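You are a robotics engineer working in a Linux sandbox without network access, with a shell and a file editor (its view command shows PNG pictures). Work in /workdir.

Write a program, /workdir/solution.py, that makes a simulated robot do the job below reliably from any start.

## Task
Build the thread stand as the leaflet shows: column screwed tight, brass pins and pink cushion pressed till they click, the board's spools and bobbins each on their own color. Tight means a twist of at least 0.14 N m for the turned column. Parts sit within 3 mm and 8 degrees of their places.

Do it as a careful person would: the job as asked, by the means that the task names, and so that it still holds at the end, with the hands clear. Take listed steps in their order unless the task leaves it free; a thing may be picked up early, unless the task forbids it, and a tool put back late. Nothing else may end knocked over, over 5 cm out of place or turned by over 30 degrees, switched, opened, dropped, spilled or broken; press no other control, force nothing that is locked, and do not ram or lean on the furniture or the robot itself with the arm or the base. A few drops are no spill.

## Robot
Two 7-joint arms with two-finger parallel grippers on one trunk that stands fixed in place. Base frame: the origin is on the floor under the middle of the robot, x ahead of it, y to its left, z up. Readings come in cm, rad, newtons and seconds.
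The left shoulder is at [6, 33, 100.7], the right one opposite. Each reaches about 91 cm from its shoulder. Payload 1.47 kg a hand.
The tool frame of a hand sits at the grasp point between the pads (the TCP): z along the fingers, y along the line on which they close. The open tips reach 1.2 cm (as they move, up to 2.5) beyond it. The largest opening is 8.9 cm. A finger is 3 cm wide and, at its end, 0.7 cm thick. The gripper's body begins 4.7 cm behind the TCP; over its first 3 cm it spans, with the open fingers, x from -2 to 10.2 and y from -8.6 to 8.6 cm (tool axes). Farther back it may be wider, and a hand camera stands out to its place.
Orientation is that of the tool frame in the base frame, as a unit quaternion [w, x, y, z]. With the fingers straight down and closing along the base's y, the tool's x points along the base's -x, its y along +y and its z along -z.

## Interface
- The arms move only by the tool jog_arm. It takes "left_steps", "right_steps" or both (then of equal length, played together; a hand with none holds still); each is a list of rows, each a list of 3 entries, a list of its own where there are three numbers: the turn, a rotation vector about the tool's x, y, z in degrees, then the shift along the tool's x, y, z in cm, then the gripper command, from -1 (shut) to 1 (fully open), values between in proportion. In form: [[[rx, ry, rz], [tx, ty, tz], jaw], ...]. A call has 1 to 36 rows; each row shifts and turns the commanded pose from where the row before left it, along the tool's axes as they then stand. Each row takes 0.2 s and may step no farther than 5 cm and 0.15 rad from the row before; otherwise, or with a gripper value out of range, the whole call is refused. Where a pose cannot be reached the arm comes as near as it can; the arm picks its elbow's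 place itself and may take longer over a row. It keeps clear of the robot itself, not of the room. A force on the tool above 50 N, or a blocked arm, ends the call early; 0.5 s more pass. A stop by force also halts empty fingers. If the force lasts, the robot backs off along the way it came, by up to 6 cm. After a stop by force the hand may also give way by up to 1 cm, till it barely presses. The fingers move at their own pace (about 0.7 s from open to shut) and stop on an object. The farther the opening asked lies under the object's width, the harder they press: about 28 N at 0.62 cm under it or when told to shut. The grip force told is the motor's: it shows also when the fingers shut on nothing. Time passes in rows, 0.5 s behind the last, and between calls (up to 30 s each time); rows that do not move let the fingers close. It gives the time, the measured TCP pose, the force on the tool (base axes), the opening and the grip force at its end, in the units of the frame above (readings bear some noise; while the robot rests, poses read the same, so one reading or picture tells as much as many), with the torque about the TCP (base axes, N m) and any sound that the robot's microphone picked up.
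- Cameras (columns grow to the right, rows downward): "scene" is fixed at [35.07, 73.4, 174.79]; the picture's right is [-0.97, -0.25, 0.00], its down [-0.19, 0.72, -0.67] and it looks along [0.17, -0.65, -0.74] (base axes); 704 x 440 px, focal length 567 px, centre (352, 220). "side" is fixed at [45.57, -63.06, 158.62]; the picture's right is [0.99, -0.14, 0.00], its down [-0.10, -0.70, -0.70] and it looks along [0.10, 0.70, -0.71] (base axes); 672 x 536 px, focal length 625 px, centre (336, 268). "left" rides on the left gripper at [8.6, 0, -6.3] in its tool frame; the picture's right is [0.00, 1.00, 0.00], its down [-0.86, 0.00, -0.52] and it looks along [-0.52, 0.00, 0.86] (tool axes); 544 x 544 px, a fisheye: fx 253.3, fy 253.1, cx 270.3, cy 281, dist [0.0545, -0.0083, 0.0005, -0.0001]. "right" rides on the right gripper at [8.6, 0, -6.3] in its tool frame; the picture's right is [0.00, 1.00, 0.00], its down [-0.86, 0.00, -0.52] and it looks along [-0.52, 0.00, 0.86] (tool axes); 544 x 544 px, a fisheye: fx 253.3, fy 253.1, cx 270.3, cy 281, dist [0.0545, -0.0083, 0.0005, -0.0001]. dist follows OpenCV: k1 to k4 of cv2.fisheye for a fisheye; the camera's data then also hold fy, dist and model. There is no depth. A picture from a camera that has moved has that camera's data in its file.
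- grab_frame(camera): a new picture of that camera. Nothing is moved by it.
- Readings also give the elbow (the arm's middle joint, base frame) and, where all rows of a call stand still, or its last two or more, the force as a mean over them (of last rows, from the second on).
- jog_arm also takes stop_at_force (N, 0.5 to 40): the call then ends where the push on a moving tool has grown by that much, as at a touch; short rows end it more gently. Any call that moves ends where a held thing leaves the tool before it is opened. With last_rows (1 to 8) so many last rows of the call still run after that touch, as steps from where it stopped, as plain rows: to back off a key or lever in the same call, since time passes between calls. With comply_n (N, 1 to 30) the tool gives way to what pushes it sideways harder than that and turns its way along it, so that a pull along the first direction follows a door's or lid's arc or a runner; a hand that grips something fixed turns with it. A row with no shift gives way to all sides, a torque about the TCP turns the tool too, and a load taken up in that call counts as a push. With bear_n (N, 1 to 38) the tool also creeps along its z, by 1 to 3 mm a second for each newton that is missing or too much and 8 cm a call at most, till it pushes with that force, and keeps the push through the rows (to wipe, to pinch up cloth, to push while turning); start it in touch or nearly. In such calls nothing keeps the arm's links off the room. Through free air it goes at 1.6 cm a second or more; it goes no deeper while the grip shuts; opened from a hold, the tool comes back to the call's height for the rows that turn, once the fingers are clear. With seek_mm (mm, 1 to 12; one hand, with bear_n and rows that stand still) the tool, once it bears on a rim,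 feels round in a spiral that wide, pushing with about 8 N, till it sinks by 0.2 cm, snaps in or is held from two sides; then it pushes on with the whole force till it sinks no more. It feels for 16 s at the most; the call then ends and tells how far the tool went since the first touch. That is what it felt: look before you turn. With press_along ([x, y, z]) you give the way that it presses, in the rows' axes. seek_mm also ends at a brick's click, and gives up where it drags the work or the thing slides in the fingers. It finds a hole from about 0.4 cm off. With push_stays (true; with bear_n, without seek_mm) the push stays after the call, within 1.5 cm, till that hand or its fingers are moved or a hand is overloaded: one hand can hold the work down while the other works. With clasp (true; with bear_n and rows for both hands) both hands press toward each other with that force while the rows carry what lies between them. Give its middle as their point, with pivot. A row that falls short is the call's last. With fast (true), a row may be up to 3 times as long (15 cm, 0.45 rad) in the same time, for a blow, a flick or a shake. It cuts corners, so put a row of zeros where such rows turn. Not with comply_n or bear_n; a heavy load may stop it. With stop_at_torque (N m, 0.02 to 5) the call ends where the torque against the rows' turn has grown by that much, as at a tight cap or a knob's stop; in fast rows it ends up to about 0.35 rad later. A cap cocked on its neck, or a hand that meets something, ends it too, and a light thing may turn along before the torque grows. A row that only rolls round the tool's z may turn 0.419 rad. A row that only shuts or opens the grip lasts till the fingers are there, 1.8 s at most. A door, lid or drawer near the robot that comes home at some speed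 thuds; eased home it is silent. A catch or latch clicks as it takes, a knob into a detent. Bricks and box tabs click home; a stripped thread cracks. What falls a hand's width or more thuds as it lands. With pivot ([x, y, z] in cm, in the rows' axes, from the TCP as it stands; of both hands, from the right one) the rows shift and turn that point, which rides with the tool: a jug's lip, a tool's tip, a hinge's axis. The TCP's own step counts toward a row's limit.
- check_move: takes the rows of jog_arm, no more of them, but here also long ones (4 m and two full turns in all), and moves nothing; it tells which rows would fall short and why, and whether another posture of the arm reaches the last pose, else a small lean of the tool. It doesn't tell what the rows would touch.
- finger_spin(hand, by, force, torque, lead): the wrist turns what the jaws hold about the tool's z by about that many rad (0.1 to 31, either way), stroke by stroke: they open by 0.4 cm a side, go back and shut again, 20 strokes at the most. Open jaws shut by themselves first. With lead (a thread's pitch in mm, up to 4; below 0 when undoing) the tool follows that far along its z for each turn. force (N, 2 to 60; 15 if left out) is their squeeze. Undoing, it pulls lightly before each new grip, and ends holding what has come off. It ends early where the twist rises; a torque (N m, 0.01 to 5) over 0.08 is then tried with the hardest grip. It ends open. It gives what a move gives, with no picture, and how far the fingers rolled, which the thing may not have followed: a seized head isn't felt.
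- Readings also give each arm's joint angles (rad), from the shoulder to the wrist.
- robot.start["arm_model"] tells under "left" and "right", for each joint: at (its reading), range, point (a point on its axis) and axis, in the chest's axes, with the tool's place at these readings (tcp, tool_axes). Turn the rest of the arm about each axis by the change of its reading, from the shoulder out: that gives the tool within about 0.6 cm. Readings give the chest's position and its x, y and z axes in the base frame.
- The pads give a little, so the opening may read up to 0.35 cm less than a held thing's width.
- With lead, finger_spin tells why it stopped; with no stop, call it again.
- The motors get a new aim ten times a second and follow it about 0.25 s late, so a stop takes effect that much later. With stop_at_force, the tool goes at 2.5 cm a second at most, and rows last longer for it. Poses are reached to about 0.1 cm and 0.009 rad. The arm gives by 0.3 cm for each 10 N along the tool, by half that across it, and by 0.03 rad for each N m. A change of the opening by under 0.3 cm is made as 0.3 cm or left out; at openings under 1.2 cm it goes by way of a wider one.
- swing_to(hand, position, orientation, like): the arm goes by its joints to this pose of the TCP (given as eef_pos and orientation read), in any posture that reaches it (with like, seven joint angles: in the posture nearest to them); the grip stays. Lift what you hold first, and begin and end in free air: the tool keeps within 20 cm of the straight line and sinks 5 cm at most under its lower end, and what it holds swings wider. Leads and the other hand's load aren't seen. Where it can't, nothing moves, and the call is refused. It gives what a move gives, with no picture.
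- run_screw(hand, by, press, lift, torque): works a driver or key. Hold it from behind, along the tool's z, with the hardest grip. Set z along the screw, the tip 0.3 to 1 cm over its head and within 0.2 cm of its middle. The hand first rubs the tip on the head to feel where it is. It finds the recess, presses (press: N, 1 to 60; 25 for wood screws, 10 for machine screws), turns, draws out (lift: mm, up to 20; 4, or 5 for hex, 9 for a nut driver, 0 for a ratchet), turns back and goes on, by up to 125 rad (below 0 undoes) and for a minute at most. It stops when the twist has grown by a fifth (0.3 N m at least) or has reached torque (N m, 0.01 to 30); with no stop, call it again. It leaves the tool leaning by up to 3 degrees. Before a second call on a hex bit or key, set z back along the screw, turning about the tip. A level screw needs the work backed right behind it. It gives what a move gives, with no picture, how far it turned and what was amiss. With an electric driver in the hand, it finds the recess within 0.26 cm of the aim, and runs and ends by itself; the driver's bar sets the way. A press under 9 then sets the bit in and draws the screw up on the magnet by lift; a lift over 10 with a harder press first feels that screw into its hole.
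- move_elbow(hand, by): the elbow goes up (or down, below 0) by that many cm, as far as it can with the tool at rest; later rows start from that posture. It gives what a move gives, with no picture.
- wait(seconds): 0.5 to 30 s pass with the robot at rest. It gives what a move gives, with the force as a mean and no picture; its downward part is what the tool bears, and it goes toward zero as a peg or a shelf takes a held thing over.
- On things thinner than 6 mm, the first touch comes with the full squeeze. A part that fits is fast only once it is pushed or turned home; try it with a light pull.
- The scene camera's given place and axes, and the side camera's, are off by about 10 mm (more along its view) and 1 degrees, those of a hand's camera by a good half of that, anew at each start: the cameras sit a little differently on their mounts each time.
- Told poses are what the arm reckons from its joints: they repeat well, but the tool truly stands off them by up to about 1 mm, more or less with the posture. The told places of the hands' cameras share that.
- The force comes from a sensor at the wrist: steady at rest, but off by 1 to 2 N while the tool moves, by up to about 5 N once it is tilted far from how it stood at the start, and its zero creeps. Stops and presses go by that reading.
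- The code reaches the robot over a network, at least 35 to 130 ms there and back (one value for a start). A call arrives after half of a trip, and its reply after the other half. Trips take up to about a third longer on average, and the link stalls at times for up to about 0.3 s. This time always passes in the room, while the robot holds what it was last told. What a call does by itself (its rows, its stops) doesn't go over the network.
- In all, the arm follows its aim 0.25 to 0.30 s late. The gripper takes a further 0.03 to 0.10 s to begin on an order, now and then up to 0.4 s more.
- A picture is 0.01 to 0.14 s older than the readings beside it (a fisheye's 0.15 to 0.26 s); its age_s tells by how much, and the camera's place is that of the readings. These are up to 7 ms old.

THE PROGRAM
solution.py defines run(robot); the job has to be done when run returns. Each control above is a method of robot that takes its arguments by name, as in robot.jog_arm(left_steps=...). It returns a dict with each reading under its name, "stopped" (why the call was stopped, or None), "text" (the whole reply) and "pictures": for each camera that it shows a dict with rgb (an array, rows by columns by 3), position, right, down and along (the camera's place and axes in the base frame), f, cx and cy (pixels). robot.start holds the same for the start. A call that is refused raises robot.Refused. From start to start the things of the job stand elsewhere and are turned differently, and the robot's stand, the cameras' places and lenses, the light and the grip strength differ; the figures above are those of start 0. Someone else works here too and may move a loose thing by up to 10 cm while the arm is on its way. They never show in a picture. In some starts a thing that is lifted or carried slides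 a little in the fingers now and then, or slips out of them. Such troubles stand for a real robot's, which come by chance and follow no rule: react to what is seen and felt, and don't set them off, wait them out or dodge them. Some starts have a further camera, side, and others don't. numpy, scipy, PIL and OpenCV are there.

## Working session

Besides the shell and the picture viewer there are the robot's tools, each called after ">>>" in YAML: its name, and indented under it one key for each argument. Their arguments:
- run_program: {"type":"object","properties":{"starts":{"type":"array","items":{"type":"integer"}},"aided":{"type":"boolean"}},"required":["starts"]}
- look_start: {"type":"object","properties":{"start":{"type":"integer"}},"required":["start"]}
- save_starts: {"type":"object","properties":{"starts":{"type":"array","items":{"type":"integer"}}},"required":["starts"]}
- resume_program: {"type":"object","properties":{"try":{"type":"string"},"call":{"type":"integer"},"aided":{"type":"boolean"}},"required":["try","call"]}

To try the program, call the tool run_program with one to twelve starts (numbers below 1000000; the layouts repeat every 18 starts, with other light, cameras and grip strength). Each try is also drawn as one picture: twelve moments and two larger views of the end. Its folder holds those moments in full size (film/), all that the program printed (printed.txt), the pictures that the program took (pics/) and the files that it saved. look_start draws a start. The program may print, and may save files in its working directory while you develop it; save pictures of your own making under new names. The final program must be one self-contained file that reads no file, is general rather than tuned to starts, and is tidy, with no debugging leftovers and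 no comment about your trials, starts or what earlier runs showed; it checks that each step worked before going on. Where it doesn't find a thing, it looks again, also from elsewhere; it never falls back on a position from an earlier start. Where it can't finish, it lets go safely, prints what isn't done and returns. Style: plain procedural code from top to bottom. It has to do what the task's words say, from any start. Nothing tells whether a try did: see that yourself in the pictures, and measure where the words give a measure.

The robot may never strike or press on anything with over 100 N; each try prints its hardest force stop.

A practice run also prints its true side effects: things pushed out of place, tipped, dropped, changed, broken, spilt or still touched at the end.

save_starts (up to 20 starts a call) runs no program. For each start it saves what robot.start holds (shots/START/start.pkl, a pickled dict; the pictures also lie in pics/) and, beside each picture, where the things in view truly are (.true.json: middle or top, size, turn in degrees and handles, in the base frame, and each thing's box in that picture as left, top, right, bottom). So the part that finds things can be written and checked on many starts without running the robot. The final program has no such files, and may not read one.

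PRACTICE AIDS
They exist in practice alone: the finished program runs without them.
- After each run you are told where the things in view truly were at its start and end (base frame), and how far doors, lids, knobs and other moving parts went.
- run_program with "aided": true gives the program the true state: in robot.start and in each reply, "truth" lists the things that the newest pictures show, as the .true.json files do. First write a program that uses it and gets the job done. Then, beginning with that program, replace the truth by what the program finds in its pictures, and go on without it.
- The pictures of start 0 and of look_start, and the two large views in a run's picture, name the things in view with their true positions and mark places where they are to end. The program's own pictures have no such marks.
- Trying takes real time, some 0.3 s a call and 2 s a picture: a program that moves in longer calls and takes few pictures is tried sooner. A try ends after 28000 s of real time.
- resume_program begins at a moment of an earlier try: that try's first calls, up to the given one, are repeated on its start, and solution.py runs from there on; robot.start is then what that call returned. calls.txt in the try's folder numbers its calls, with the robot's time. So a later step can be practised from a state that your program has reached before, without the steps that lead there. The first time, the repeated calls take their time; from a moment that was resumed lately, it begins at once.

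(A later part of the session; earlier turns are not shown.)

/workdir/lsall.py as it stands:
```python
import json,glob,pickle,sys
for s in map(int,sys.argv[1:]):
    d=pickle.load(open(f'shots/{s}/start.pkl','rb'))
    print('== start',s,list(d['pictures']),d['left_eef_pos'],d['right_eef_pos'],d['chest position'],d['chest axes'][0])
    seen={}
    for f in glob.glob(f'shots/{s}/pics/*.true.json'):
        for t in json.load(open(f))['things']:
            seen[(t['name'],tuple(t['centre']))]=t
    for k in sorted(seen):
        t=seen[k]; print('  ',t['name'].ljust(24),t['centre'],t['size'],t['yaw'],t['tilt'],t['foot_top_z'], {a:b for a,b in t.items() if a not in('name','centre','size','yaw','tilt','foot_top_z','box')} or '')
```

```bash
cd /workdir; python3 lsall.py 9 10 11 12 13 14 15 16 17
```

```text
== start 9 ['scene', 'right', 'left', 'side'] [34.92, 17.67, 121.61] [38.03, -9.32, 120.12] [-0.0, 0.01, 100.69] [1.0, 0.0, 0.0]
   blue plastic bobbin      [56.0, 19.2, 87.5] [2.0, 2.0, 1.2] -118.0 0 [86.9, 88.1] 
   blue wooden spool        [63.5, 14.9, 88.9] [3.2, 3.0, 4.0] -117.0 0 [86.9, 90.9] 
   brass pin                [58.2, -22.9, 90.7] [0.5, 0.5, 7.6] -90.0 0 [86.9, 94.5] 
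   brass pin                [58.2, -18.1, 90.7] [0.5, 0.5, 7.6] -90.0 0 [86.9, 94.5] 
   brass pin                [58.2, -13.3, 90.7] [0.5, 0.5, 7.6] -90.0 0 [86.9, 94.5] 
   brass pin                [58.2, -8.5, 90.7] [0.5, 0.5, 7.6] -90.0 0 [86.9, 94.5] 
   cushion collar           [64.4, -8.5, 87.7] [5.6, 5.6, 1.6] -165.0 0 [86.9, 88.5] 
   green plastic bobbin     [53.4, 12.5, 87.1] [2.0, 2.0, 1.2] -44.0 35 [85.8, 88.4] 
   green wooden spool       [78.0, 35.1, 88.4] [3.2, 3.0, 4.0] -132.0 19 [85.8, 91.0] 
   pink cushion top         [67.0, -16.4, 88.9] [4.7, 4.7, 4.1] 108.0 0 [86.9, 91.0] 
   red plastic bobbin       [60.5, 22.7, 87.5] [2.0, 2.0, 1.2] 70.0 0 [86.9, 88.1] 
   red wooden spool         [55.6, 29.7, 88.9] [3.2, 3.0, 4.0] 151.0 0 [86.9, 90.9] 
   thread stand base        [64.0, 4.0, 88.5] [13.2, 13.2, 3.3] -90.0 0 [86.9, 90.2] 
   turned column            [75.1, -24.5, 88.3] [3.0, 2.9, 10.2] -13.0 91 [86.7, 89.8] 
   yellow plastic bobbin    [78.2, 30.1, 86.6] [2.0, 2.0, 1.2] -107.0 0 [86.0, 87.2] 
   yellow wooden spool      [61.4, 33.2, 88.9] [3.2, 3.0, 4.0] -126.0 0 [86.9, 90.9] 
== start 10 ['scene', 'right', 'left', 'side'] [33.97, 31.52, 113.49] [41.85, -50.91, 111.14] [-0.01, -0.02, 100.7] [1.0, 0.0004, 0.0]
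   blue plastic bobbin      [52.8, 38.4, 86.9] [2.0, 2.0, 1.2] -82.0 90 [85.6, 88.3] 
   blue wooden spool        [70.9, 33.6, 88.9] [3.2, 3.0, 4.0] 106.0 0 [86.9, 90.9] 
   brass pin                [58.2, -17.9, 90.7] [0.5, 0.5, 7.6] -90.0 0 [86.9, 94.5] 
   brass pin                [58.2, -13.1, 90.7] [0.5, 0.5, 7.6] -90.0 0 [86.9, 94.5] 
   brass pin                [58.2, -8.3, 90.7] [0.5, 0.5, 7.6] -90.0 0 [86.9, 94.5] 
   brass pin                [58.2, -3.5, 90.7] [0.5, 0.5, 7.6] -90.0 0 [86.9, 94.5] 
   cushion collar           [66.1, -15.4, 87.7] [5.6, 5.6, 1.6] -48.0 0 [86.9, 88.5] 
   green plastic bobbin     [70.9, 27.4, 87.5] [2.0, 2.0, 1.2] 53.0 0 [86.9, 88.1] 
   green wooden spool       [71.6, 44.6, 87.5] [3.2, 3.0, 4.0] 9.0 90 [85.3, 89.7] 
   pink cushion top         [66.0, -23.5, 88.9] [4.7, 4.7, 4.1] -173.0 0 [86.9, 91.0] 
   red plastic bobbin       [54.3, 29.3, 87.5] [2.0, 2.0, 1.2] -5.0 0 [86.9, 88.1] 
   red wooden spool         [76.1, 34.1, 88.9] [3.2, 3.0, 4.0] -113.0 0 [86.9, 90.9] 
   turned column            [71.9, 20.9, 88.3] [3.0, 2.9, 10.2] 5.0 91 [86.7, 89.8] 
   yellow plastic bobbin    [60.5, 33.5, 87.5] [2.0, 2.0, 1.2] -55.0 0 [86.9, 88.1] 
   yellow wooden spool      [65.5, 25.3, 88.9] [3.2, 3.0, 4.0] -12.0 0 [86.9, 90.9] 
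== start 11 ['scene', 'right', 'left', 'side'] [33.04, 32.38, 114.75] [39.15, -1.13, 115.47] [0.01, 0.01, 100.71] [1.0, 0.0004, 0.0]
   blue plastic bobbin      [69.8, 26.5, 87.5] [2.0, 2.0, 1.2] -57.0 0 [86.9, 88.1] 
   blue wooden spool        [55.0, 25.0, 88.9] [3.2, 3.0, 4.0] -46.0 0 [86.9, 90.9] 
   brass pin                [58.2, -17.9, 90.7] [0.5, 0.5, 7.6] -90.0 0 [86.9, 94.5] 
   brass pin                [58.2, -13.1, 90.7] [0.5, 0.5, 7.6] -90.0 0 [86.9, 94.5] 
   brass pin                [58.2, -8.3, 90.7] [0.5, 0.5, 7.6] -90.0 0 [86.9, 94.5] 
   brass pin                [58.2, -3.5, 90.7] [0.5, 0.5, 7.6] -90.0 0 [86.9, 94.5] 
   cushion collar           [65.7, -16.0, 87.7] [5.6, 5.6, 1.6] -139.0 0 [86.9, 88.5] 
   green plastic bobbin     [53.1, 35.9, 86.6] [2.0, 2.0, 1.2] 18.0 0 [86.0, 87.2] 
   green wooden spool       [54.8, 40.9, 88.9] [3.2, 3.0, 4.0] 70.0 0 [86.9, 90.9] 
   pink cushion top         [52.5, -22.5, 88.5] [4.7, 4.7, 4.1] 7.0 16 [85.8, 91.2] 
   red plastic bobbin       [63.4, 41.2, 87.5] [2.0, 2.0, 1.2] 76.0 0 [86.9, 88.1] 
   red wooden spool         [64.5, 32.6, 88.9] [3.2, 3.0, 4.0] -54.0 0 [86.9, 90.9] 
   thread stand base        [64.0, 9.0, 88.5] [13.2, 13.2, 3.3] -90.0 0 [86.9, 90.2] 
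   turned column            [52.5, -1.9, 87.8] [3.0, 2.9, 10.2] -44.0 99 [85.0, 90.6] 
   yellow plastic bobbin    [66.9, 21.2, 87.5] [2.0, 2.0, 1.2] 5.0 0 [86.9, 88.1] 
   yellow wooden spool      [78.0, 37.5, 88.4] [3.2, 3.0, 4.0] -87.0 19 [86.0, 90.8] 
== start 12 ['scene', 'right', 'left', 'side'] [37.09, 12.58, 114.1] [37.36, -11.83, 119.97] [0.0, -0.01, 100.71] [1.0, 0.0, 0.0]
   blue plastic bobbin      [62.2, 20.7, 87.5] [2.0, 2.0, 1.2] -48.0 0 [86.9, 88.1] 
   blue wooden spool        [49.2, 35.5, 87.5] [3.2, 3.0, 4.0] 168.0 90 [85.5, 89.5] 
   brass pin                [53.2, -27.9, 90.7] [0.5, 0.5, 7.6] -90.0 0 [86.9, 94.5] 
   brass pin                [53.2, -23.1, 90.7] [0.5, 0.5, 7.6] -90.0 0 [86.9, 94.5] 
   brass pin                [53.2, -18.3, 90.7] [0.5, 0.5, 7.6] -90.0 0 [86.9, 94.5] 
   brass pin                [53.2, -13.5, 90.7] [0.5, 0.5, 7.6] -90.0 0 [86.9, 94.5] 
   cushion collar           [48.0, -25.6, 87.4] [5.6, 5.6, 1.6] -100.0 14 [85.9, 89.0] 
   green plastic bobbin     [50.2, 20.0, 87.5] [2.0, 2.0, 1.2] -70.0 0 [86.9, 88.1] 
   green wooden spool       [65.8, 33.9, 88.4] [3.2, 3.0, 4.0] 104.0 18 [85.9, 90.9] 
   pink cushion top         [65.6, -26.6, 88.9] [4.7, 4.7, 4.1] -66.0 0 [86.9, 91.0] 
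   red plastic bobbin       [61.8, 8.4, 87.5] [2.0, 2.0, 1.2] -48.0 0 [86.9, 88.1] 
   red wooden spool         [70.0, 26.2, 88.9] [3.2, 3.0, 4.0] -41.0 0 [86.9, 90.9] 
   thread stand base        [59.0, -1.0, 88.5] [13.2, 13.2, 3.3] -90.0 0 [86.9, 90.2] 
   turned column            [56.4, -29.3, 88.3] [3.0, 2.9, 10.2] -7.0 91 [86.7, 89.8] 
   yellow plastic bobbin    [66.6, 15.0, 87.5] [2.0, 2.0, 1.2] -89.0 0 [86.9, 88.1] 
   yellow wooden spool      [61.4, 14.2, 88.9] [3.2, 3.0, 4.0] -81.0 0 [86.9, 90.9] 
== start 13 ['scene', 'right', 'left', 'side'] [35.06, 17.46, 121.78] [38.43, -7.73, 120.6] [0.01, 0.02, 100.69] [1.0, 0.0004, 0.0]
   blue plastic bobbin      [70.9, 15.4, 87.5] [2.0, 2.0, 1.2] -78.0 0 [86.9, 88.1] 
   blue wooden spool        [69.2, 34.9, 88.9] [3.2, 3.0, 4.0] 89.0 0 [86.9, 90.9] 
   brass pin                [58.2, -22.9, 90.7] [0.5, 0.5, 7.6] -90.0 0 [86.9, 94.5] 
   brass pin                [58.2, -18.1, 90.7] [0.5, 0.5, 7.6] -90.0 0 [86.9, 94.5] 
   brass pin                [58.2, -13.3, 90.7] [0.5, 0.5, 7.6] -90.0 0 [86.9, 94.5] 
   brass pin                [58.2, -8.5, 90.7] [0.5, 0.5, 7.6] -90.0 0 [86.9, 94.5] 
   cushion collar           [56.3, -28.0, 87.7] [5.6, 5.6, 1.6] 77.0 0 [86.9, 88.5] 
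   green plastic bobbin     [61.2, 16.5, 87.5] [2.0, 2.0, 1.2] 49.0 0 [86.9, 88.1] 
   green wooden spool       [80.0, 28.9, 87.5] [3.2, 3.0, 4.0] 73.0 90 [85.5, 89.5] 
   pink cushion top         [73.9, -22.7, 88.9] [4.7, 4.7, 4.1] -94.0 0 [86.9, 91.0] 
   red plastic bobbin       [66.3, 17.3, 87.5] [2.0, 2.0, 1.2] 109.0 0 [86.9, 88.1] 
   red wooden spool         [52.4, 15.3, 88.4] [3.2, 3.0, 4.0] -178.0 19 [86.0, 90.8] 
   thread stand base        [64.0, 4.0, 88.5] [13.2, 13.2, 3.3] -90.0 0 [86.9, 90.2] 
   turned column            [61.8, -10.4, 88.3] [3.0, 2.9, 10.2] -11.0 91 [86.7, 89.8] 
   yellow plastic bobbin    [67.1, 30.4, 87.5] [2.0, 2.0, 1.2] 80.0 0 [86.9, 88.1] 
   yellow wooden spool      [54.6, 35.8, 88.9] [3.2, 3.0, 4.0] -40.0 0 [86.9, 90.9] 
== start 14 ['scene', 'right', 'left', 'side'] [31.95, 63.51, 114.22] [38.25, -56.77, 111.38] [-0.0, -0.02, 100.7] [1.0, 0.0, 0.0]
   blue plastic bobbin      [60.1, 38.1, 86.6] [2.0, 2.0, 1.2] 152.0 0 [86.0, 87.2] 
   blue wooden spool        [69.9, 20.7, 88.9] [3.2, 3.0, 4.0] 133.0 0 [86.9, 90.9] 
   brass pin                [63.2, -22.9, 90.7] [0.5, 0.5, 7.6] -90.0 0 [86.9, 94.5] 
   brass pin                [63.2, -18.1, 90.7] [0.5, 0.5, 7.6] -90.0 0 [86.9, 94.5] 
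   brass pin                [63.2, -13.3, 90.7] [0.5, 0.5, 7.6] -90.0 0 [86.9, 94.5] 
   brass pin                [63.2, -8.5, 90.7] [0.5, 0.5, 7.6] -90.0 0 [86.9, 94.5] 
   cushion collar           [58.1, -12.7, 87.4] [5.6, 5.6, 1.6] 13.0 14 [85.9, 89.0] 
   green plastic bobbin     [71.1, 25.4, 87.5] [2.0, 2.0, 1.2] 99.0 0 [86.9, 88.1] 
   green wooden spool       [70.3, 38.9, 88.4] [3.2, 3.0, 4.0] -83.0 19 [85.9, 90.9] 
   pink cushion top         [80.0, -26.8, 88.9] [4.7, 4.7, 4.1] 151.0 0 [86.9, 91.0] 
   red plastic bobbin       [60.4, 18.4, 87.5] [2.0, 2.0, 1.2] -152.0 0 [86.9, 88.1] 
   red wooden spool         [79.8, 35.7, 88.9] [3.2, 3.0, 4.0] 111.0 0 [86.9, 90.9] 
   turned column            [69.8, -6.5, 88.3] [3.0, 2.9, 10.2] 84.0 91 [86.7, 89.8] 
   yellow plastic bobbin    [62.8, 24.0, 87.5] [2.0, 2.0, 1.2] 53.0 0 [86.9, 88.1] 
   yellow wooden spool      [56.1, 10.5, 87.5] [3.2, 3.0, 4.0] 89.0 90 [85.5, 89.5] 
== start 15 ['scene', 'right', 'left', 'side'] [28.89, 65.87, 116.21] [38.7, -5.92, 112.44] [-0.0, 0.0, 100.71] [1.0, 0.0004, 0.0]
   blue plastic bobbin      [47.4, 12.7, 86.6] [2.0, 2.0, 1.2] -11.0 0 [86.0, 87.2] 
   blue wooden spool        [66.4, 24.7, 88.9] [3.2, 3.0, 4.0] -26.0 0 [86.9, 90.9] 
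   brass pin                [53.2, -17.9, 90.7] [0.5, 0.5, 7.6] -90.0 0 [86.9, 94.5] 
   brass pin                [53.2, -13.1, 90.7] [0.5, 0.5, 7.6] -90.0 0 [86.9, 94.5] 
   brass pin                [53.2, -8.3, 90.7] [0.5, 0.5, 7.6] -90.0 0 [86.9, 94.5] 
   brass pin                [53.2, -3.5, 90.7] [0.5, 0.5, 7.6] -90.0 0 [86.9, 94.5] 
   cushion collar           [65.0, -4.2, 87.7] [5.6, 5.6, 1.6] 18.0 0 [86.9, 88.5] 
   green plastic bobbin     [51.3, 21.8, 87.5] [2.0, 2.0, 1.2] 120.0 0 [86.9, 88.1] 
   green wooden spool       [52.2, 34.2, 88.9] [3.2, 3.0, 4.0] -26.0 0 [86.9, 90.9] 
   pink cushion top         [67.3, -17.6, 88.9] [4.7, 4.7, 4.1] -166.0 0 [86.9, 91.0] 
   red plastic bobbin       [68.0, 39.9, 87.5] [2.0, 2.0, 1.2] -54.0 0 [86.9, 88.1] 
   red wooden spool         [54.7, 41.4, 88.9] [3.2, 3.0, 4.0] -154.0 0 [86.9, 90.9] 
   thread stand base        [59.0, 9.0, 88.5] [13.2, 13.2, 3.3] -90.0 0 [86.9, 90.2] 
   turned column            [68.5, -27.0, 87.4] [3.0, 2.9, 10.2] 88.0 91 [85.4, 89.3] 
   yellow plastic bobbin    [72.7, 34.9, 86.6] [2.0, 2.0, 1.2] -29.0 0 [86.0, 87.2] 
   yellow wooden spool      [58.5, 32.1, 88.9] [3.2, 3.0, 4.0] 172.0 0 [86.9, 90.9] 
== start 16 ['scene', 'right', 'left', 'side'] [37.35, 11.77, 117.34] [31.83, -63.6, 112.35] [0.01, 0.02, 100.71] [1.0, 0.0004, 0.0]
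   blue plastic bobbin      [65.7, 6.3, 87.5] [2.0, 2.0, 1.2] -135.0 0 [86.9, 88.1] 
   blue wooden spool        [66.4, 18.2, 88.9] [3.2, 3.0, 4.0] 92.0 0 [86.9, 90.9] 
   brass pin                [58.2, -32.9, 90.7] [0.5, 0.5, 7.6] -90.0 0 [86.9, 94.5] 
   brass pin                [58.2, -28.1, 90.7] [0.5, 0.5, 7.6] -90.0 0 [86.9, 94.5] 
   brass pin                [58.2, -23.3, 90.7] [0.5, 0.5, 7.6] -90.0 0 [86.9, 94.5] 
   brass pin                [58.2, -18.5, 90.7] [0.5, 0.5, 7.6] -90.0 0 [86.9, 94.5] 
   cushion collar           [67.2, -27.6, 87.7] [5.6, 5.6, 1.6] 1.0 0 [86.9, 88.5] 
   green plastic bobbin     [73.7, 18.1, 87.5] [2.0, 2.0, 1.2] -162.0 0 [86.9, 88.1] 
   green wooden spool       [68.3, 13.0, 88.9] [3.2, 3.0, 4.0] 172.0 0 [86.9, 90.9] 
   pink cushion top         [64.8, -37.3, 88.9] [4.7, 4.7, 4.1] 5.0 0 [86.9, 91.0] 
   red plastic bobbin       [67.0, -17.2, 87.5] [2.0, 2.0, 1.2] 146.0 0 [86.9, 88.1] 
   red wooden spool         [54.4, 24.7, 88.9] [3.2, 3.0, 4.0] 126.0 0 [86.9, 90.9] 
   thread stand base        [64.0, -6.0, 88.5] [13.2, 13.2, 3.3] -90.0 0 [86.9, 90.2] 
   turned column            [61.5, -20.0, 88.3] [3.0, 2.9, 10.2] -170.0 91 [86.7, 89.8] 
   yellow plastic bobbin    [72.5, 22.4, 87.5] [2.0, 2.0, 1.2] 144.0 0 [86.9, 88.1] 
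   yellow wooden spool      [59.7, 13.1, 88.9] [3.2, 3.0, 4.0] -133.0 0 [86.9, 90.9] 
== start 17 ['scene', 'right', 'left', 'side'] [36.04, 15.37, 119.71] [35.58, -16.27, 114.03] [0.0, -0.0, 100.7] [1.0, 0.0004, 0.0]
   blue plastic bobbin      [73.5, 30.6, 86.6] [2.0, 2.0, 1.2] 18.0 0 [86.0, 87.2] 
   blue wooden spool        [64.9, 29.0, 88.9] [3.2, 3.0, 4.0] -25.0 0 [86.9, 90.9] 
   brass pin                [53.2, -27.9, 90.7] [0.5, 0.5, 7.6] -90.0 0 [86.9, 94.5] 
   brass pin                [53.2, -23.1, 90.7] [0.5, 0.5, 7.6] -90.0 0 [86.9, 94.5] 
   brass pin                [53.2, -18.3, 90.7] [0.5, 0.5, 7.6] -90.0 0 [86.9, 94.5] 
   brass pin                [53.2, -13.5, 90.7] [0.5, 0.5, 7.6] -90.0 0 [86.9, 94.5] 
   cushion collar           [48.0, -21.5, 87.4] [5.6, 5.6, 1.6] -1.0 14 [86.0, 88.9] 
   green plastic bobbin     [60.3, 16.5, 87.5] [2.0, 2.0, 1.2] -157.0 0 [86.9, 88.1] 
   green wooden spool       [49.4, 21.7, 88.9] [3.2, 3.0, 4.0] 48.0 0 [86.9, 90.9] 
   pink cushion top         [60.5, -23.8, 88.9] [4.7, 4.7, 4.1] 43.0 0 [86.9, 91.0] 
   red plastic bobbin       [47.5, -14.2, 86.9] [2.0, 2.0, 1.2] 86.0 90 [85.6, 88.3] 
   red wooden spool         [73.7, 24.5, 88.0] [3.2, 3.0, 4.0] 45.0 0 [86.0, 90.0] 
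   thread stand base        [59.0, -1.0, 88.5] [13.2, 13.2, 3.3] -90.0 0 [86.9, 90.2] 
   turned column            [64.4, 11.2, 88.3] [3.0, 2.9, 10.2] -22.0 91 [86.7, 89.8] 
   yellow plastic bobbin    [60.5, 23.7, 87.5] [2.0, 2.0, 1.2] 80.0 0 [86.9, 88.1] 
   yellow wooden spool      [45.9, 2.7, 87.5] [3.2, 3.0, 4.0] -90.0 90 [86.0, 89.0] 
```

```bash
cd /workdir; cat > mont.py <<'E'
import sys,cv2,numpy as np
def mont(files,out,cols,scale=1.0,crop=None,labels=None):
    ims=[]
    for i,f in enumerate(files):
        im=cv2.imread(f) if isinstance(f,str) else f
        if crop: im=im[crop[1]:crop[3],crop[0]:crop[2]]
        im=cv2.resize(im,None,fx=scale,fy=scale,interpolation=cv2.INTER_CUBIC if scale>1 else cv2.INTER_AREA)
        lab=labels[i] if labels else (f[-30:] if isinstance(f,str) else '')
        cv2.putText(im,lab,(3,14),0,0.45,(0,0,0),3);cv2.putText(im,lab,(3,14),0,0.45,(0,255,255),1)
        ims.append(im)
    h=max(i.shape[0] for i in ims);w=max(i.shape[1] for i in ims)
    rows=(len(ims)+cols-1)//cols
    M=np.zeros((rows*h,cols*w,3),np.uint8)
    for i,im in enumerate(ims): M[(i//cols)*h:(i//cols)*h+im.shape[0],(i%cols)*w:(i%cols)*w+im.shape[1]]=im
    cv2.imwrite(out,M)
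if __name__=='__main__':
    mont(sys.argv[4:],sys.argv[1],int(sys.argv[2]),float(sys.argv[3]))
E
mkdir -p v; python3 mont.py v/a.png 3 0.9 shots/{0,1,2,3,4,5,6,7,8}/pics/000_scene.png; python3 mont.py v/b.png 3 0.9 shots/{0,1,2,3,4,5,6,7,8}/pics/000_side.png
```

```text
(no output)
```

View /workdir/v/a.png

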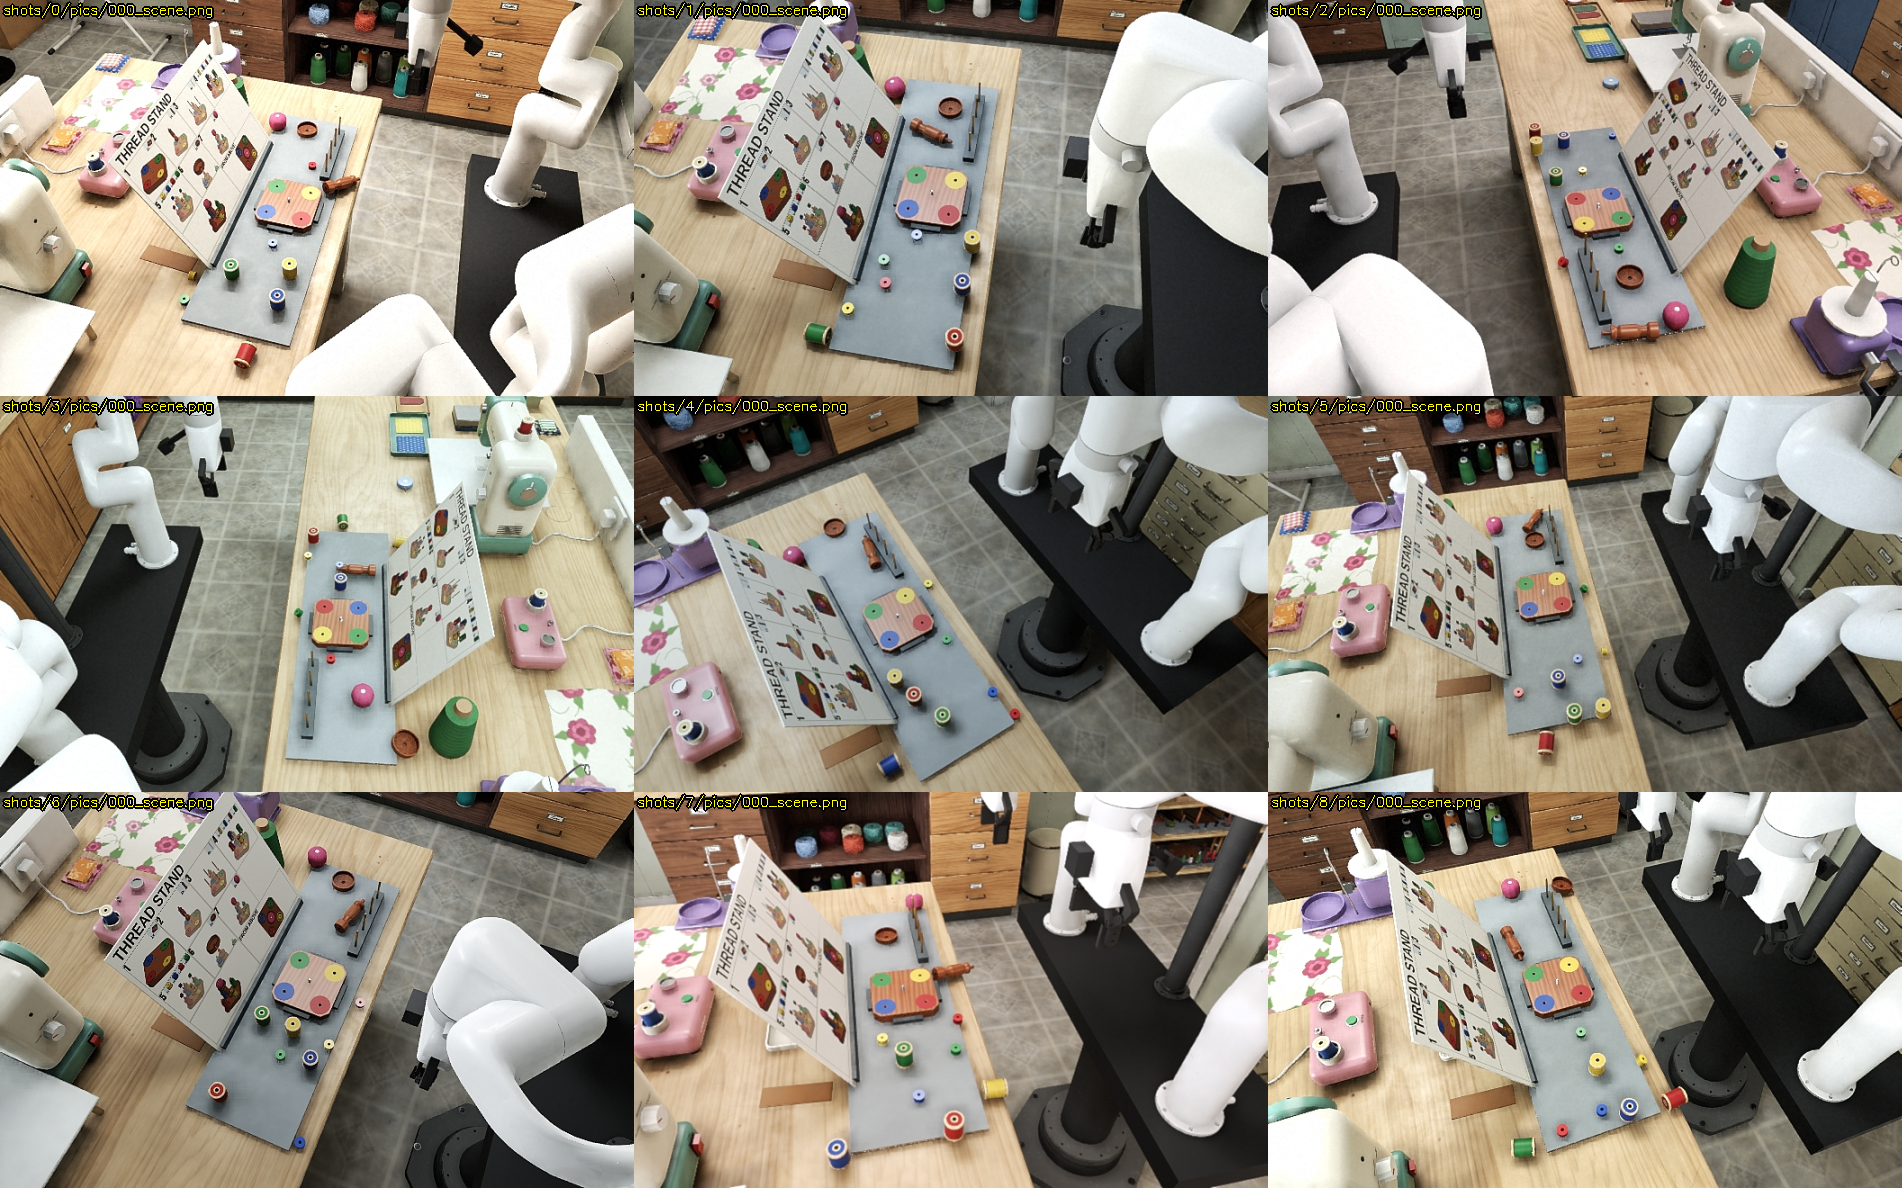

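View /workdir/v/b.png

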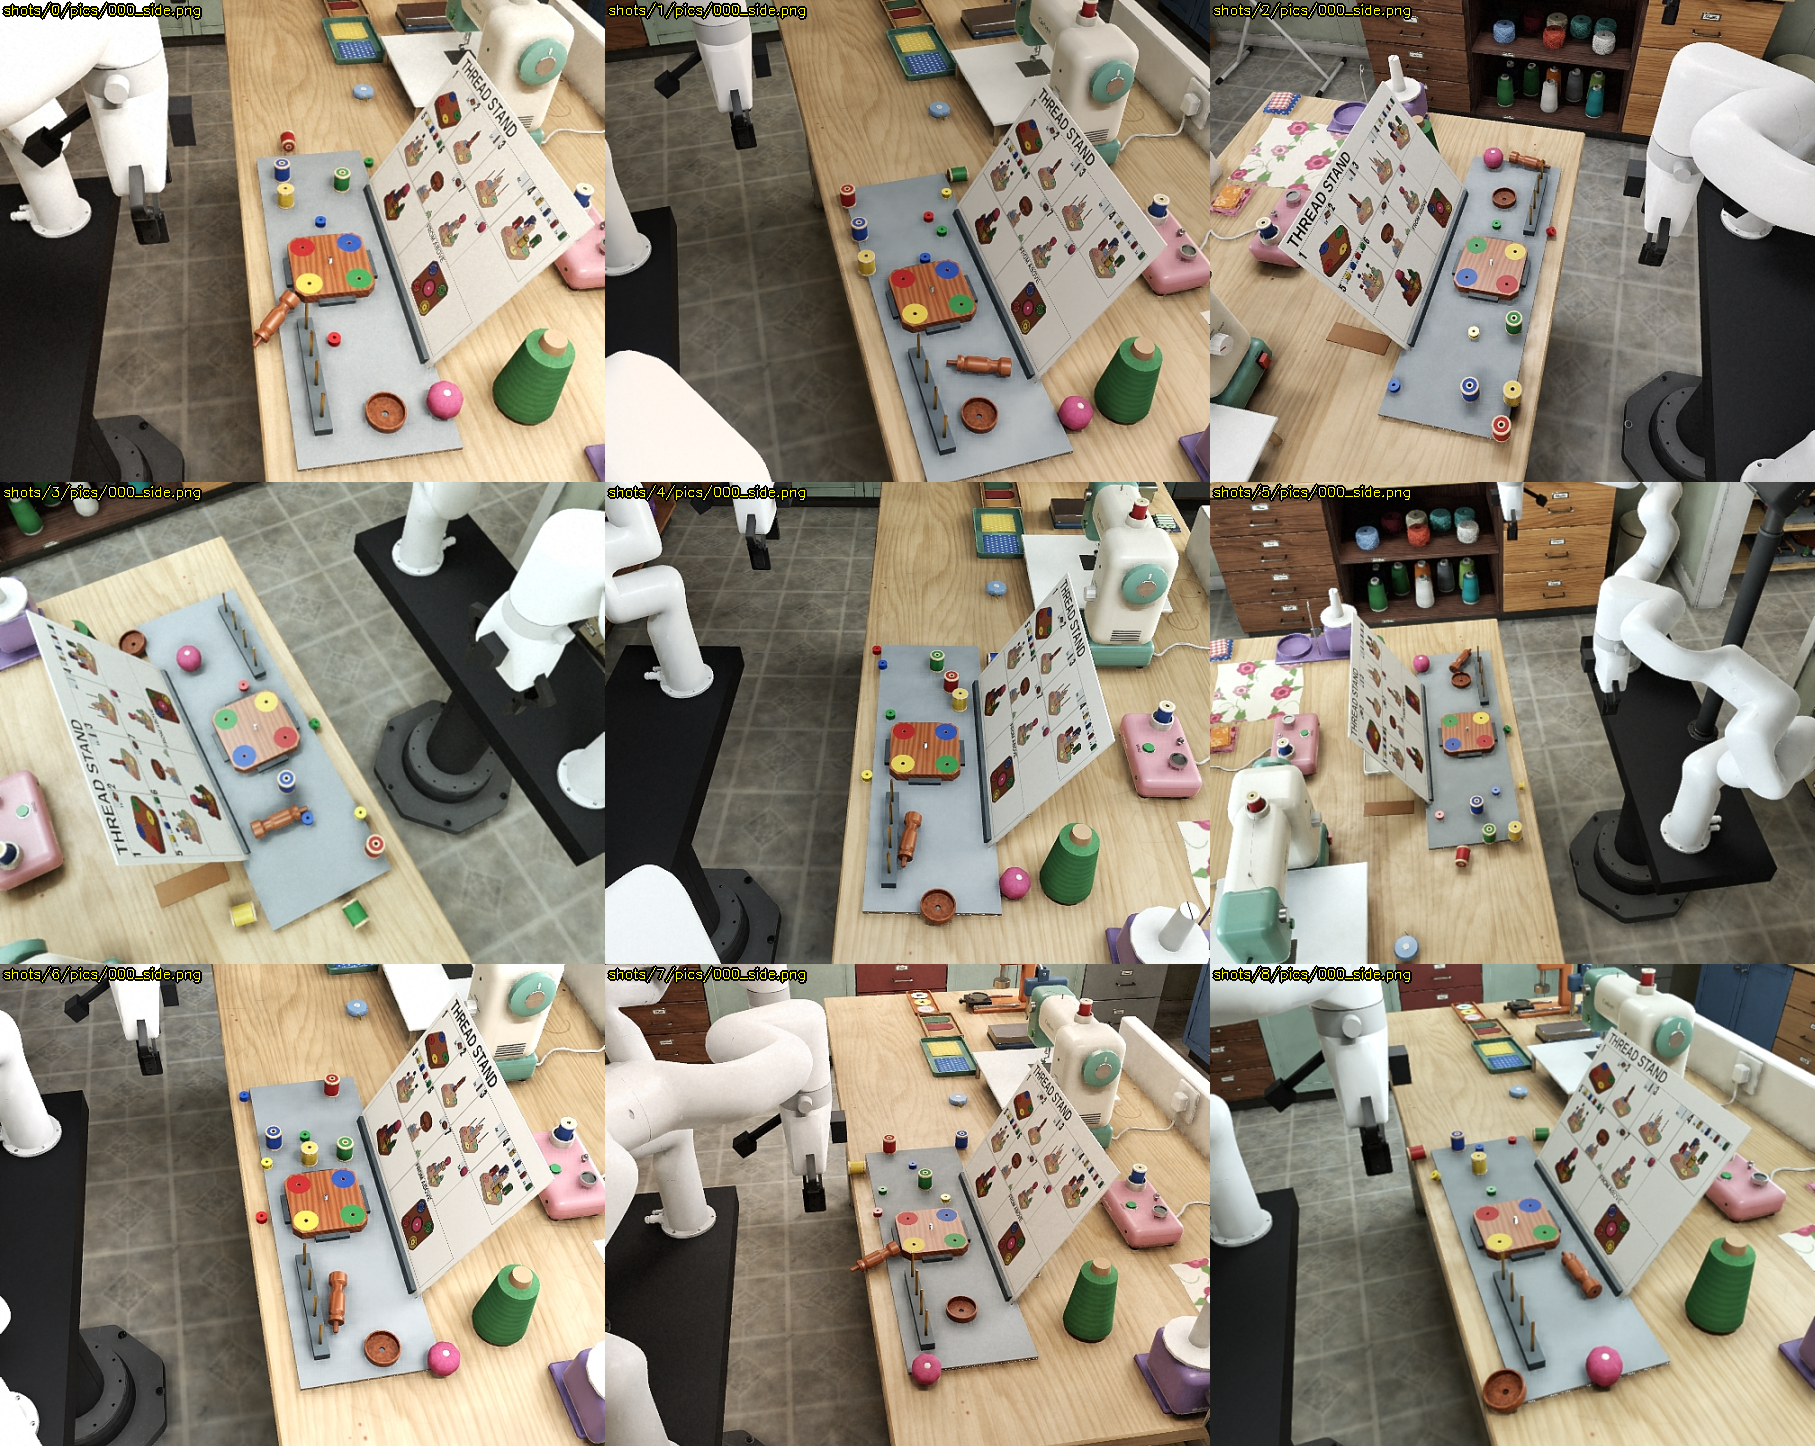

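```bash
cd /workdir; cat > solution.py <<'E'
import numpy as np
from scipy.spatial.transform import Rotation as Rot

def rot_of(q): return Rot.from_quat([q[1],q[2],q[3],q[0]]).as_matrix()
def quat_of(R):
    q=Rot.from_matrix(R).as_quat(); return [float(q[3]),float(q[0]),float(q[1]),float(q[2])]
DOWN=np.diag([-1.,1,-1])
def Rz(a): return Rot.from_euler('z',a,degrees=True).as_matrix()
def Ry(a): return Rot.from_euler('y',a,degrees=True).as_matrix()
S={}
def rows_to(p0,R0,p1,R1,jaw,step=4.5):
    rv=Rot.from_matrix(R0.T@R1).as_rotvec()
    n=int(max(1,np.ceil(np.linalg.norm(p1-p0)/step),np.ceil(np.linalg.norm(rv)/0.14)))
    rows=[];R=R0
    for i in range(n):
        rows.append([list(map(float,np.degrees(rv/n))),list(map(float,R.T@((p1-p0)/n))),jaw])
        R=R@Rot.from_rotvec(rv/n).as_matrix()
    return rows
def go(robot,h,p,R,jaw=1):
    r=S['r']
    rows=rows_to(np.array(r[h+'_eef_pos']),rot_of(r[h+'_orientation']),np.array(p,float),R,jaw)
    for i in range(0,len(rows),36):
        S['r']=robot.jog_arm(**{h+'_steps':rows[i:i+36]})
    r=S['r']
    print('go',h,p,'->',r[h+'_eef_pos'],np.round(np.degrees(Rot.from_matrix(R.T@rot_of(r[h+'_orientation'])).as_rotvec()),2),r['stopped'],list(r.get('pictures',{})))
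def run(robot):
    S['r']=robot.start
    print([a for a in dir(robot) if not a.startswith('_')])
    go(robot,'right',[66,-1,110],Ry(-75)@DOWN)
    print(S['r']['text'])
    r=robot.grab_frame(camera='right')
    print(r['text'], list(r))
    go(robot,'right',[70,8,112],Ry(-75)@DOWN)
    robot.grab_frame(camera='right')
    go(robot,'right',[70,-10,112],Ry(-75)@DOWN)
    robot.grab_frame(camera='right')
    go(robot,'right',[66,-10,101],Ry(-75)@DOWN)
    robot.grab_frame(camera='right')
    go(robot,'right',[66,8,101],Ry(-75)@DOWN)
    robot.grab_frame(camera='right')
    go(robot,'right',[58,-1,105],DOWN)
    robot.grab_frame(camera='right')
    go(robot,'right',[59,-1,96],DOWN)
    robot.grab_frame(camera='right')
    go(robot,'right',[59,-1,102],DOWN)
    go(robot,'right',[60,-23,100],DOWN)
    robot.grab_frame(camera='right')
    go(robot,'right',[52,-11,100],DOWN)
    robot.grab_frame(camera='right')
E
```

```text
(no output)
```

>>> run_program:
  starts: [0]
  aided: true

```text
start 0: the program ran to its end; ended at 22 s after 19 calls; force stops 0; side effects: none; picture: runs/002_start0/film.png
truly, at the start (base frame, cm): green wooden spool middle [65.0, 20.0, 88.9], turned -103.0 degrees; green plastic bobbin middle [72.3, 27.8, 86.6], turned -14.0 degrees; red wooden spool middle [56.4, 36.1, 87.5], turned 177.0 degrees; red plastic bobbin middle [57.2, -15.4, 87.5], turned -61.0 degrees; blue wooden spool middle [53.8, 24.4, 88.9], turned 176.0 degrees; blue plastic bobbin middle [59.3, 10.4, 87.5], turned 39.0 degrees; yellow wooden spool middle [53.6, 16.7, 88.9], turned 145.0 degrees; yellow plastic bobbin middle [73.0, 22.3, 86.9], turned -90.0 degrees; cushion collar middle [62.0, -28.2, 87.7], turned 138.0 degrees; turned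 column middle [48.5, -11.1, 88.0], turned -43.0 degrees; brass pin middle [53.2, -13.5, 90.7], turned -90.0 degrees; brass pin middle [53.2, -18.3, 90.7], turned -90.0 degrees; brass pin middle [53.2, -23.1, 90.7], turned -90.0 degrees; brass pin middle [53.2, -27.9, 90.7], turned -90.0 degrees; pink cushion top middle [70.1, -28.1, 88.9], turned -10.0 degrees; thread stand base middle [59.0, -1.0, 88.5], turned -90.0 degrees
truly, at the end (base frame, cm): green wooden spool middle [65.0, 20.0, 88.9], turned -103.0 degrees; green plastic bobbin middle [72.3, 27.8, 86.6], turned -14.0 degrees; red wooden spool middle [56.4, 36.1, 87.5], turned 177.0 degrees; red plastic bobbin middle [57.2, -15.4, 87.5], turned -61.0 degrees; blue wooden spool middle [53.8, 24.4, 88.9], turned 176.0 degrees; blue plastic bobbin middle [59.3, 10.4, 87.5], turned 39.0 degrees; yellow wooden spool middle [53.6, 16.7, 88.9], turned 145.0 degrees; yellow plastic bobbin middle [73.0, 22.3, 86.9], turned -90.0 degrees; cushion collar middle [62.0, -28.2, 87.7], turned 138.0 degrees; turned column middle [48.5, -11.1, 88.0], turned -43.0 degrees; brass pin middle [53.2, -13.5, 90.7], turned -90.0 degrees; brass pin middle [53.2, -18.3, 90.7], turned -90.0 degrees; brass pin middle [53.2, -23.1, 90.7], turned -90.0 degrees; brass pin middle [53.2, -27.9, 90.7], turned -90.0 degrees; pink cushion top middle [70.1, -28.1, 88.9], turned -10.0 degrees; thread stand base middle [59.0, -1.0, 88.5], turned -90.0 degrees
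['Refused', 'start']
go right [66, -1, 110] -> [65.95, -0.99, 110.0] [-0.34  0.11  0.12] None []
time: 2.8
left_eef_pos: [36.32, 59.17, 111.92]
left_orientation: [0.0, 0.0, 1.0, 0.0]
left_force: [-0.2, 0.1, -0.1]
left_wrist_torque: [-0.01, -0.03, 0.0]
left_width: 8.88
left_gripper_force: 0.1
left_joint angles: [-0.693, -0.25, -0.016, 1.864, -0.003, 1.525, 2.433]
left_elbow: [4.29, 31.71, 130.41]
right_eef_pos: [65.95, -0.99, 110.0]
right_orientation: [0.608, -0.001, 0.794, 0.003]
right_force: [0.4, 0.5, 0.5]
right_wrist_torque: [-0.04, 0.09, -0.06]
right_width: 8.88
right_gripper_force: 0.1
right_joint angles: [0.962, 0.208, -0.407, 1.848, -1.775, 0.52, -1.082]
right_elbow: [13.89, -25.39, 128.39]
right joints allow a turn about the tool's z of: [4.014, -1.92]
chest position: [-0.0, -0.0, 100.7]
chest axes: [[1.0, 0.0001, 0.0], [-0.0001, 1.0, 0.0], [0.0, 0.0, 1.0]]
taken ['stopped', 'text', 'taken', 'truth', 'pictures']
go right [70, 8, 112] -> [70.08, 7.79, 112.09] [ 0.34 -0.21 -0.12] None []
go right [70, -10, 112] -> [69.97, -9.6, 111.95] [-0.09  0.11  0.07] None []
go right [66, -10, 101] -> [65.97, -10.04, 100.96] [-0.09  0.11  0.07] None []
go right [66, 8, 101] -> [66.18, 7.75, 100.92] [-0.09  0.11  0.07] None []
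go right [58, -1, 105] -> [57.85, -0.8, 105.11] [ 0.23 -0.11  0.  ] None []
go right [59, -1, 96] -> [59.08, -1.01, 95.94] [-0.11  0.11  0.11] None []
go right [59, -1, 102] -> [58.99, -0.97, 101.92] [-0.11  0.11  0.11] None []
go right [60, -23, 100] -> [60.02, -22.92, 100.08] [-0.11 -0.34 -0.11] None []
go right [52, -11, 100] -> [52.01, -11.15, 99.91] [0.   0.11 0.11] None []
```

```bash
cd /workdir; ls -R runs/002_start0; cat runs/002_start0/calls.txt | cut -c1-200
```

```text
runs/002_start0:
calls.txt
film
film.png
pics
printed.txt
solution.py

runs/002_start0/film:
00_0s.png
01_0s.png
02_7s.png
03_7s.png
04_7s.png
05_14s.png
06_14s.png
07_19s.png
08_19s.png
09_19s.png
10_22s.png
11_22s.png

runs/002_start0/pics:
000_left.json
000_left.png
000_right.json
000_right.png
000_scene.json
000_scene.png
000_side.json
000_side.png
002_right.json
002_right.png
004_right.json
004_right.png
007_right.json
007_right.png
009_right.json
009_right.png
011_right.json
011_right.png
014_right.json
014_right.png
016_right.json
016_right.png
020_right.json
020_right.png
022_right.json
022_right.png
1 2.8 s jog_arm
2 2.8 s grab_frame
3 4.8 s jog_arm
4 4.9 s grab_frame
5 7.2 s jog_arm
6 7.2 s grab_frame
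7 8.6 s jog_arm
8 8.6 s grab_frame
9 11.1 s jog_arm
10 11.1 s grab_frame
11 13.7 s jog_arm
12 13.8 s grab_frame
13 15.8 s jog_arm
14 15.9 s grab_frame
15 16.9 s jog_arm
16 19.3 s jog_arm
17 19.4 s grab_frame
18 21.5 s jog_arm
19 21.6 s grab_frame
```

View /workdir/runs/002_start0/film.png

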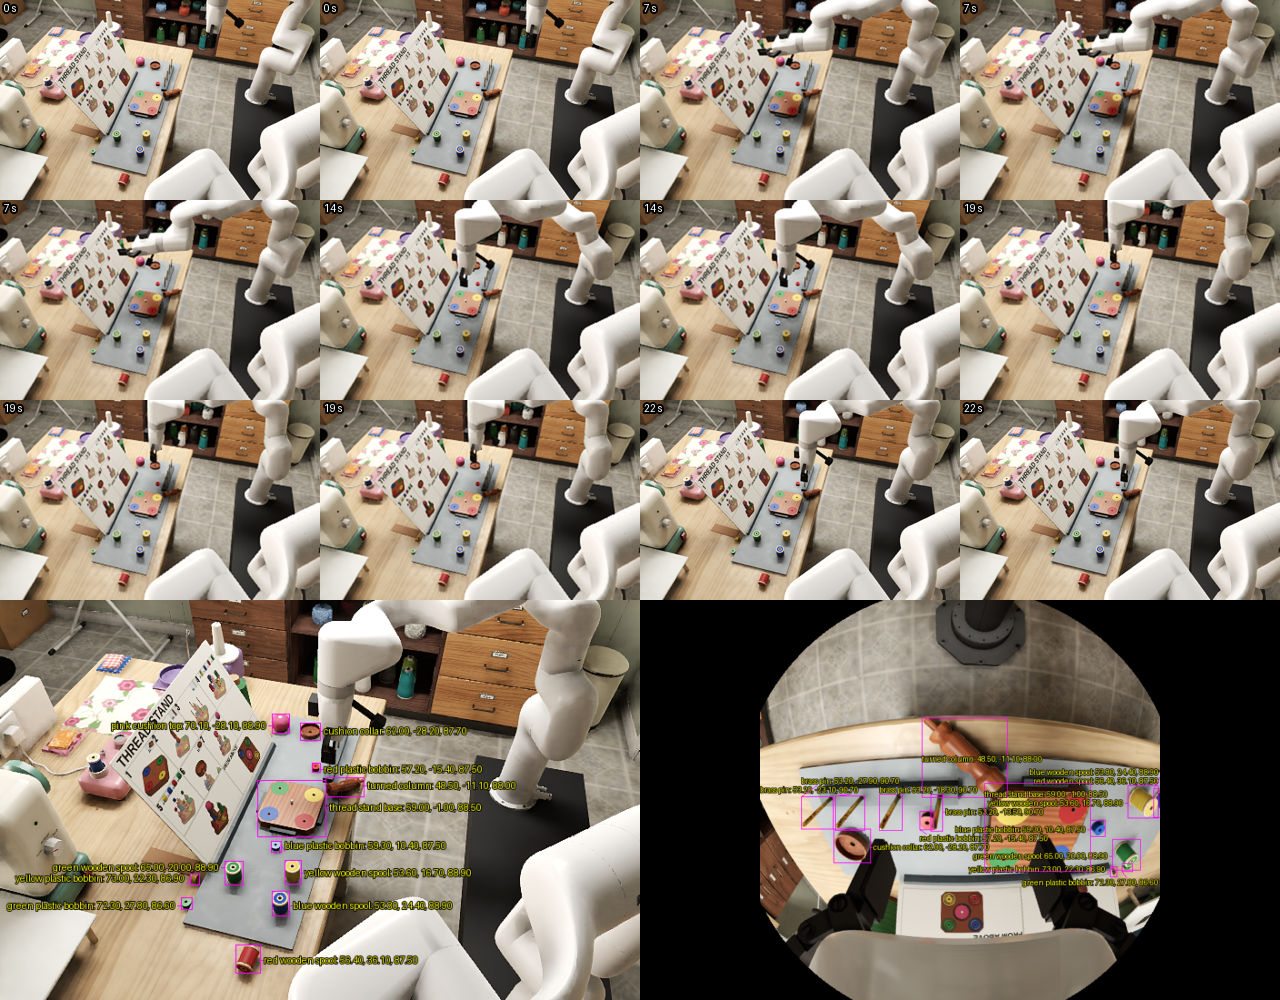

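```bash
cd /workdir; python3 -c "
import cv2
from mont import mont
R='runs/002_start0/pics/'
mont([cv2.rotate(cv2.imread(R+f'{i:03d}_right.png'),cv2.ROTATE_180) for i in (4,7,9,11)],'v/a.png',2,1.7)
mont([R+f'{i:03d}_right.png' for i in (14,16,20,22)],'v/b.png',2,1.7)
"
```

```text
(no output)
```

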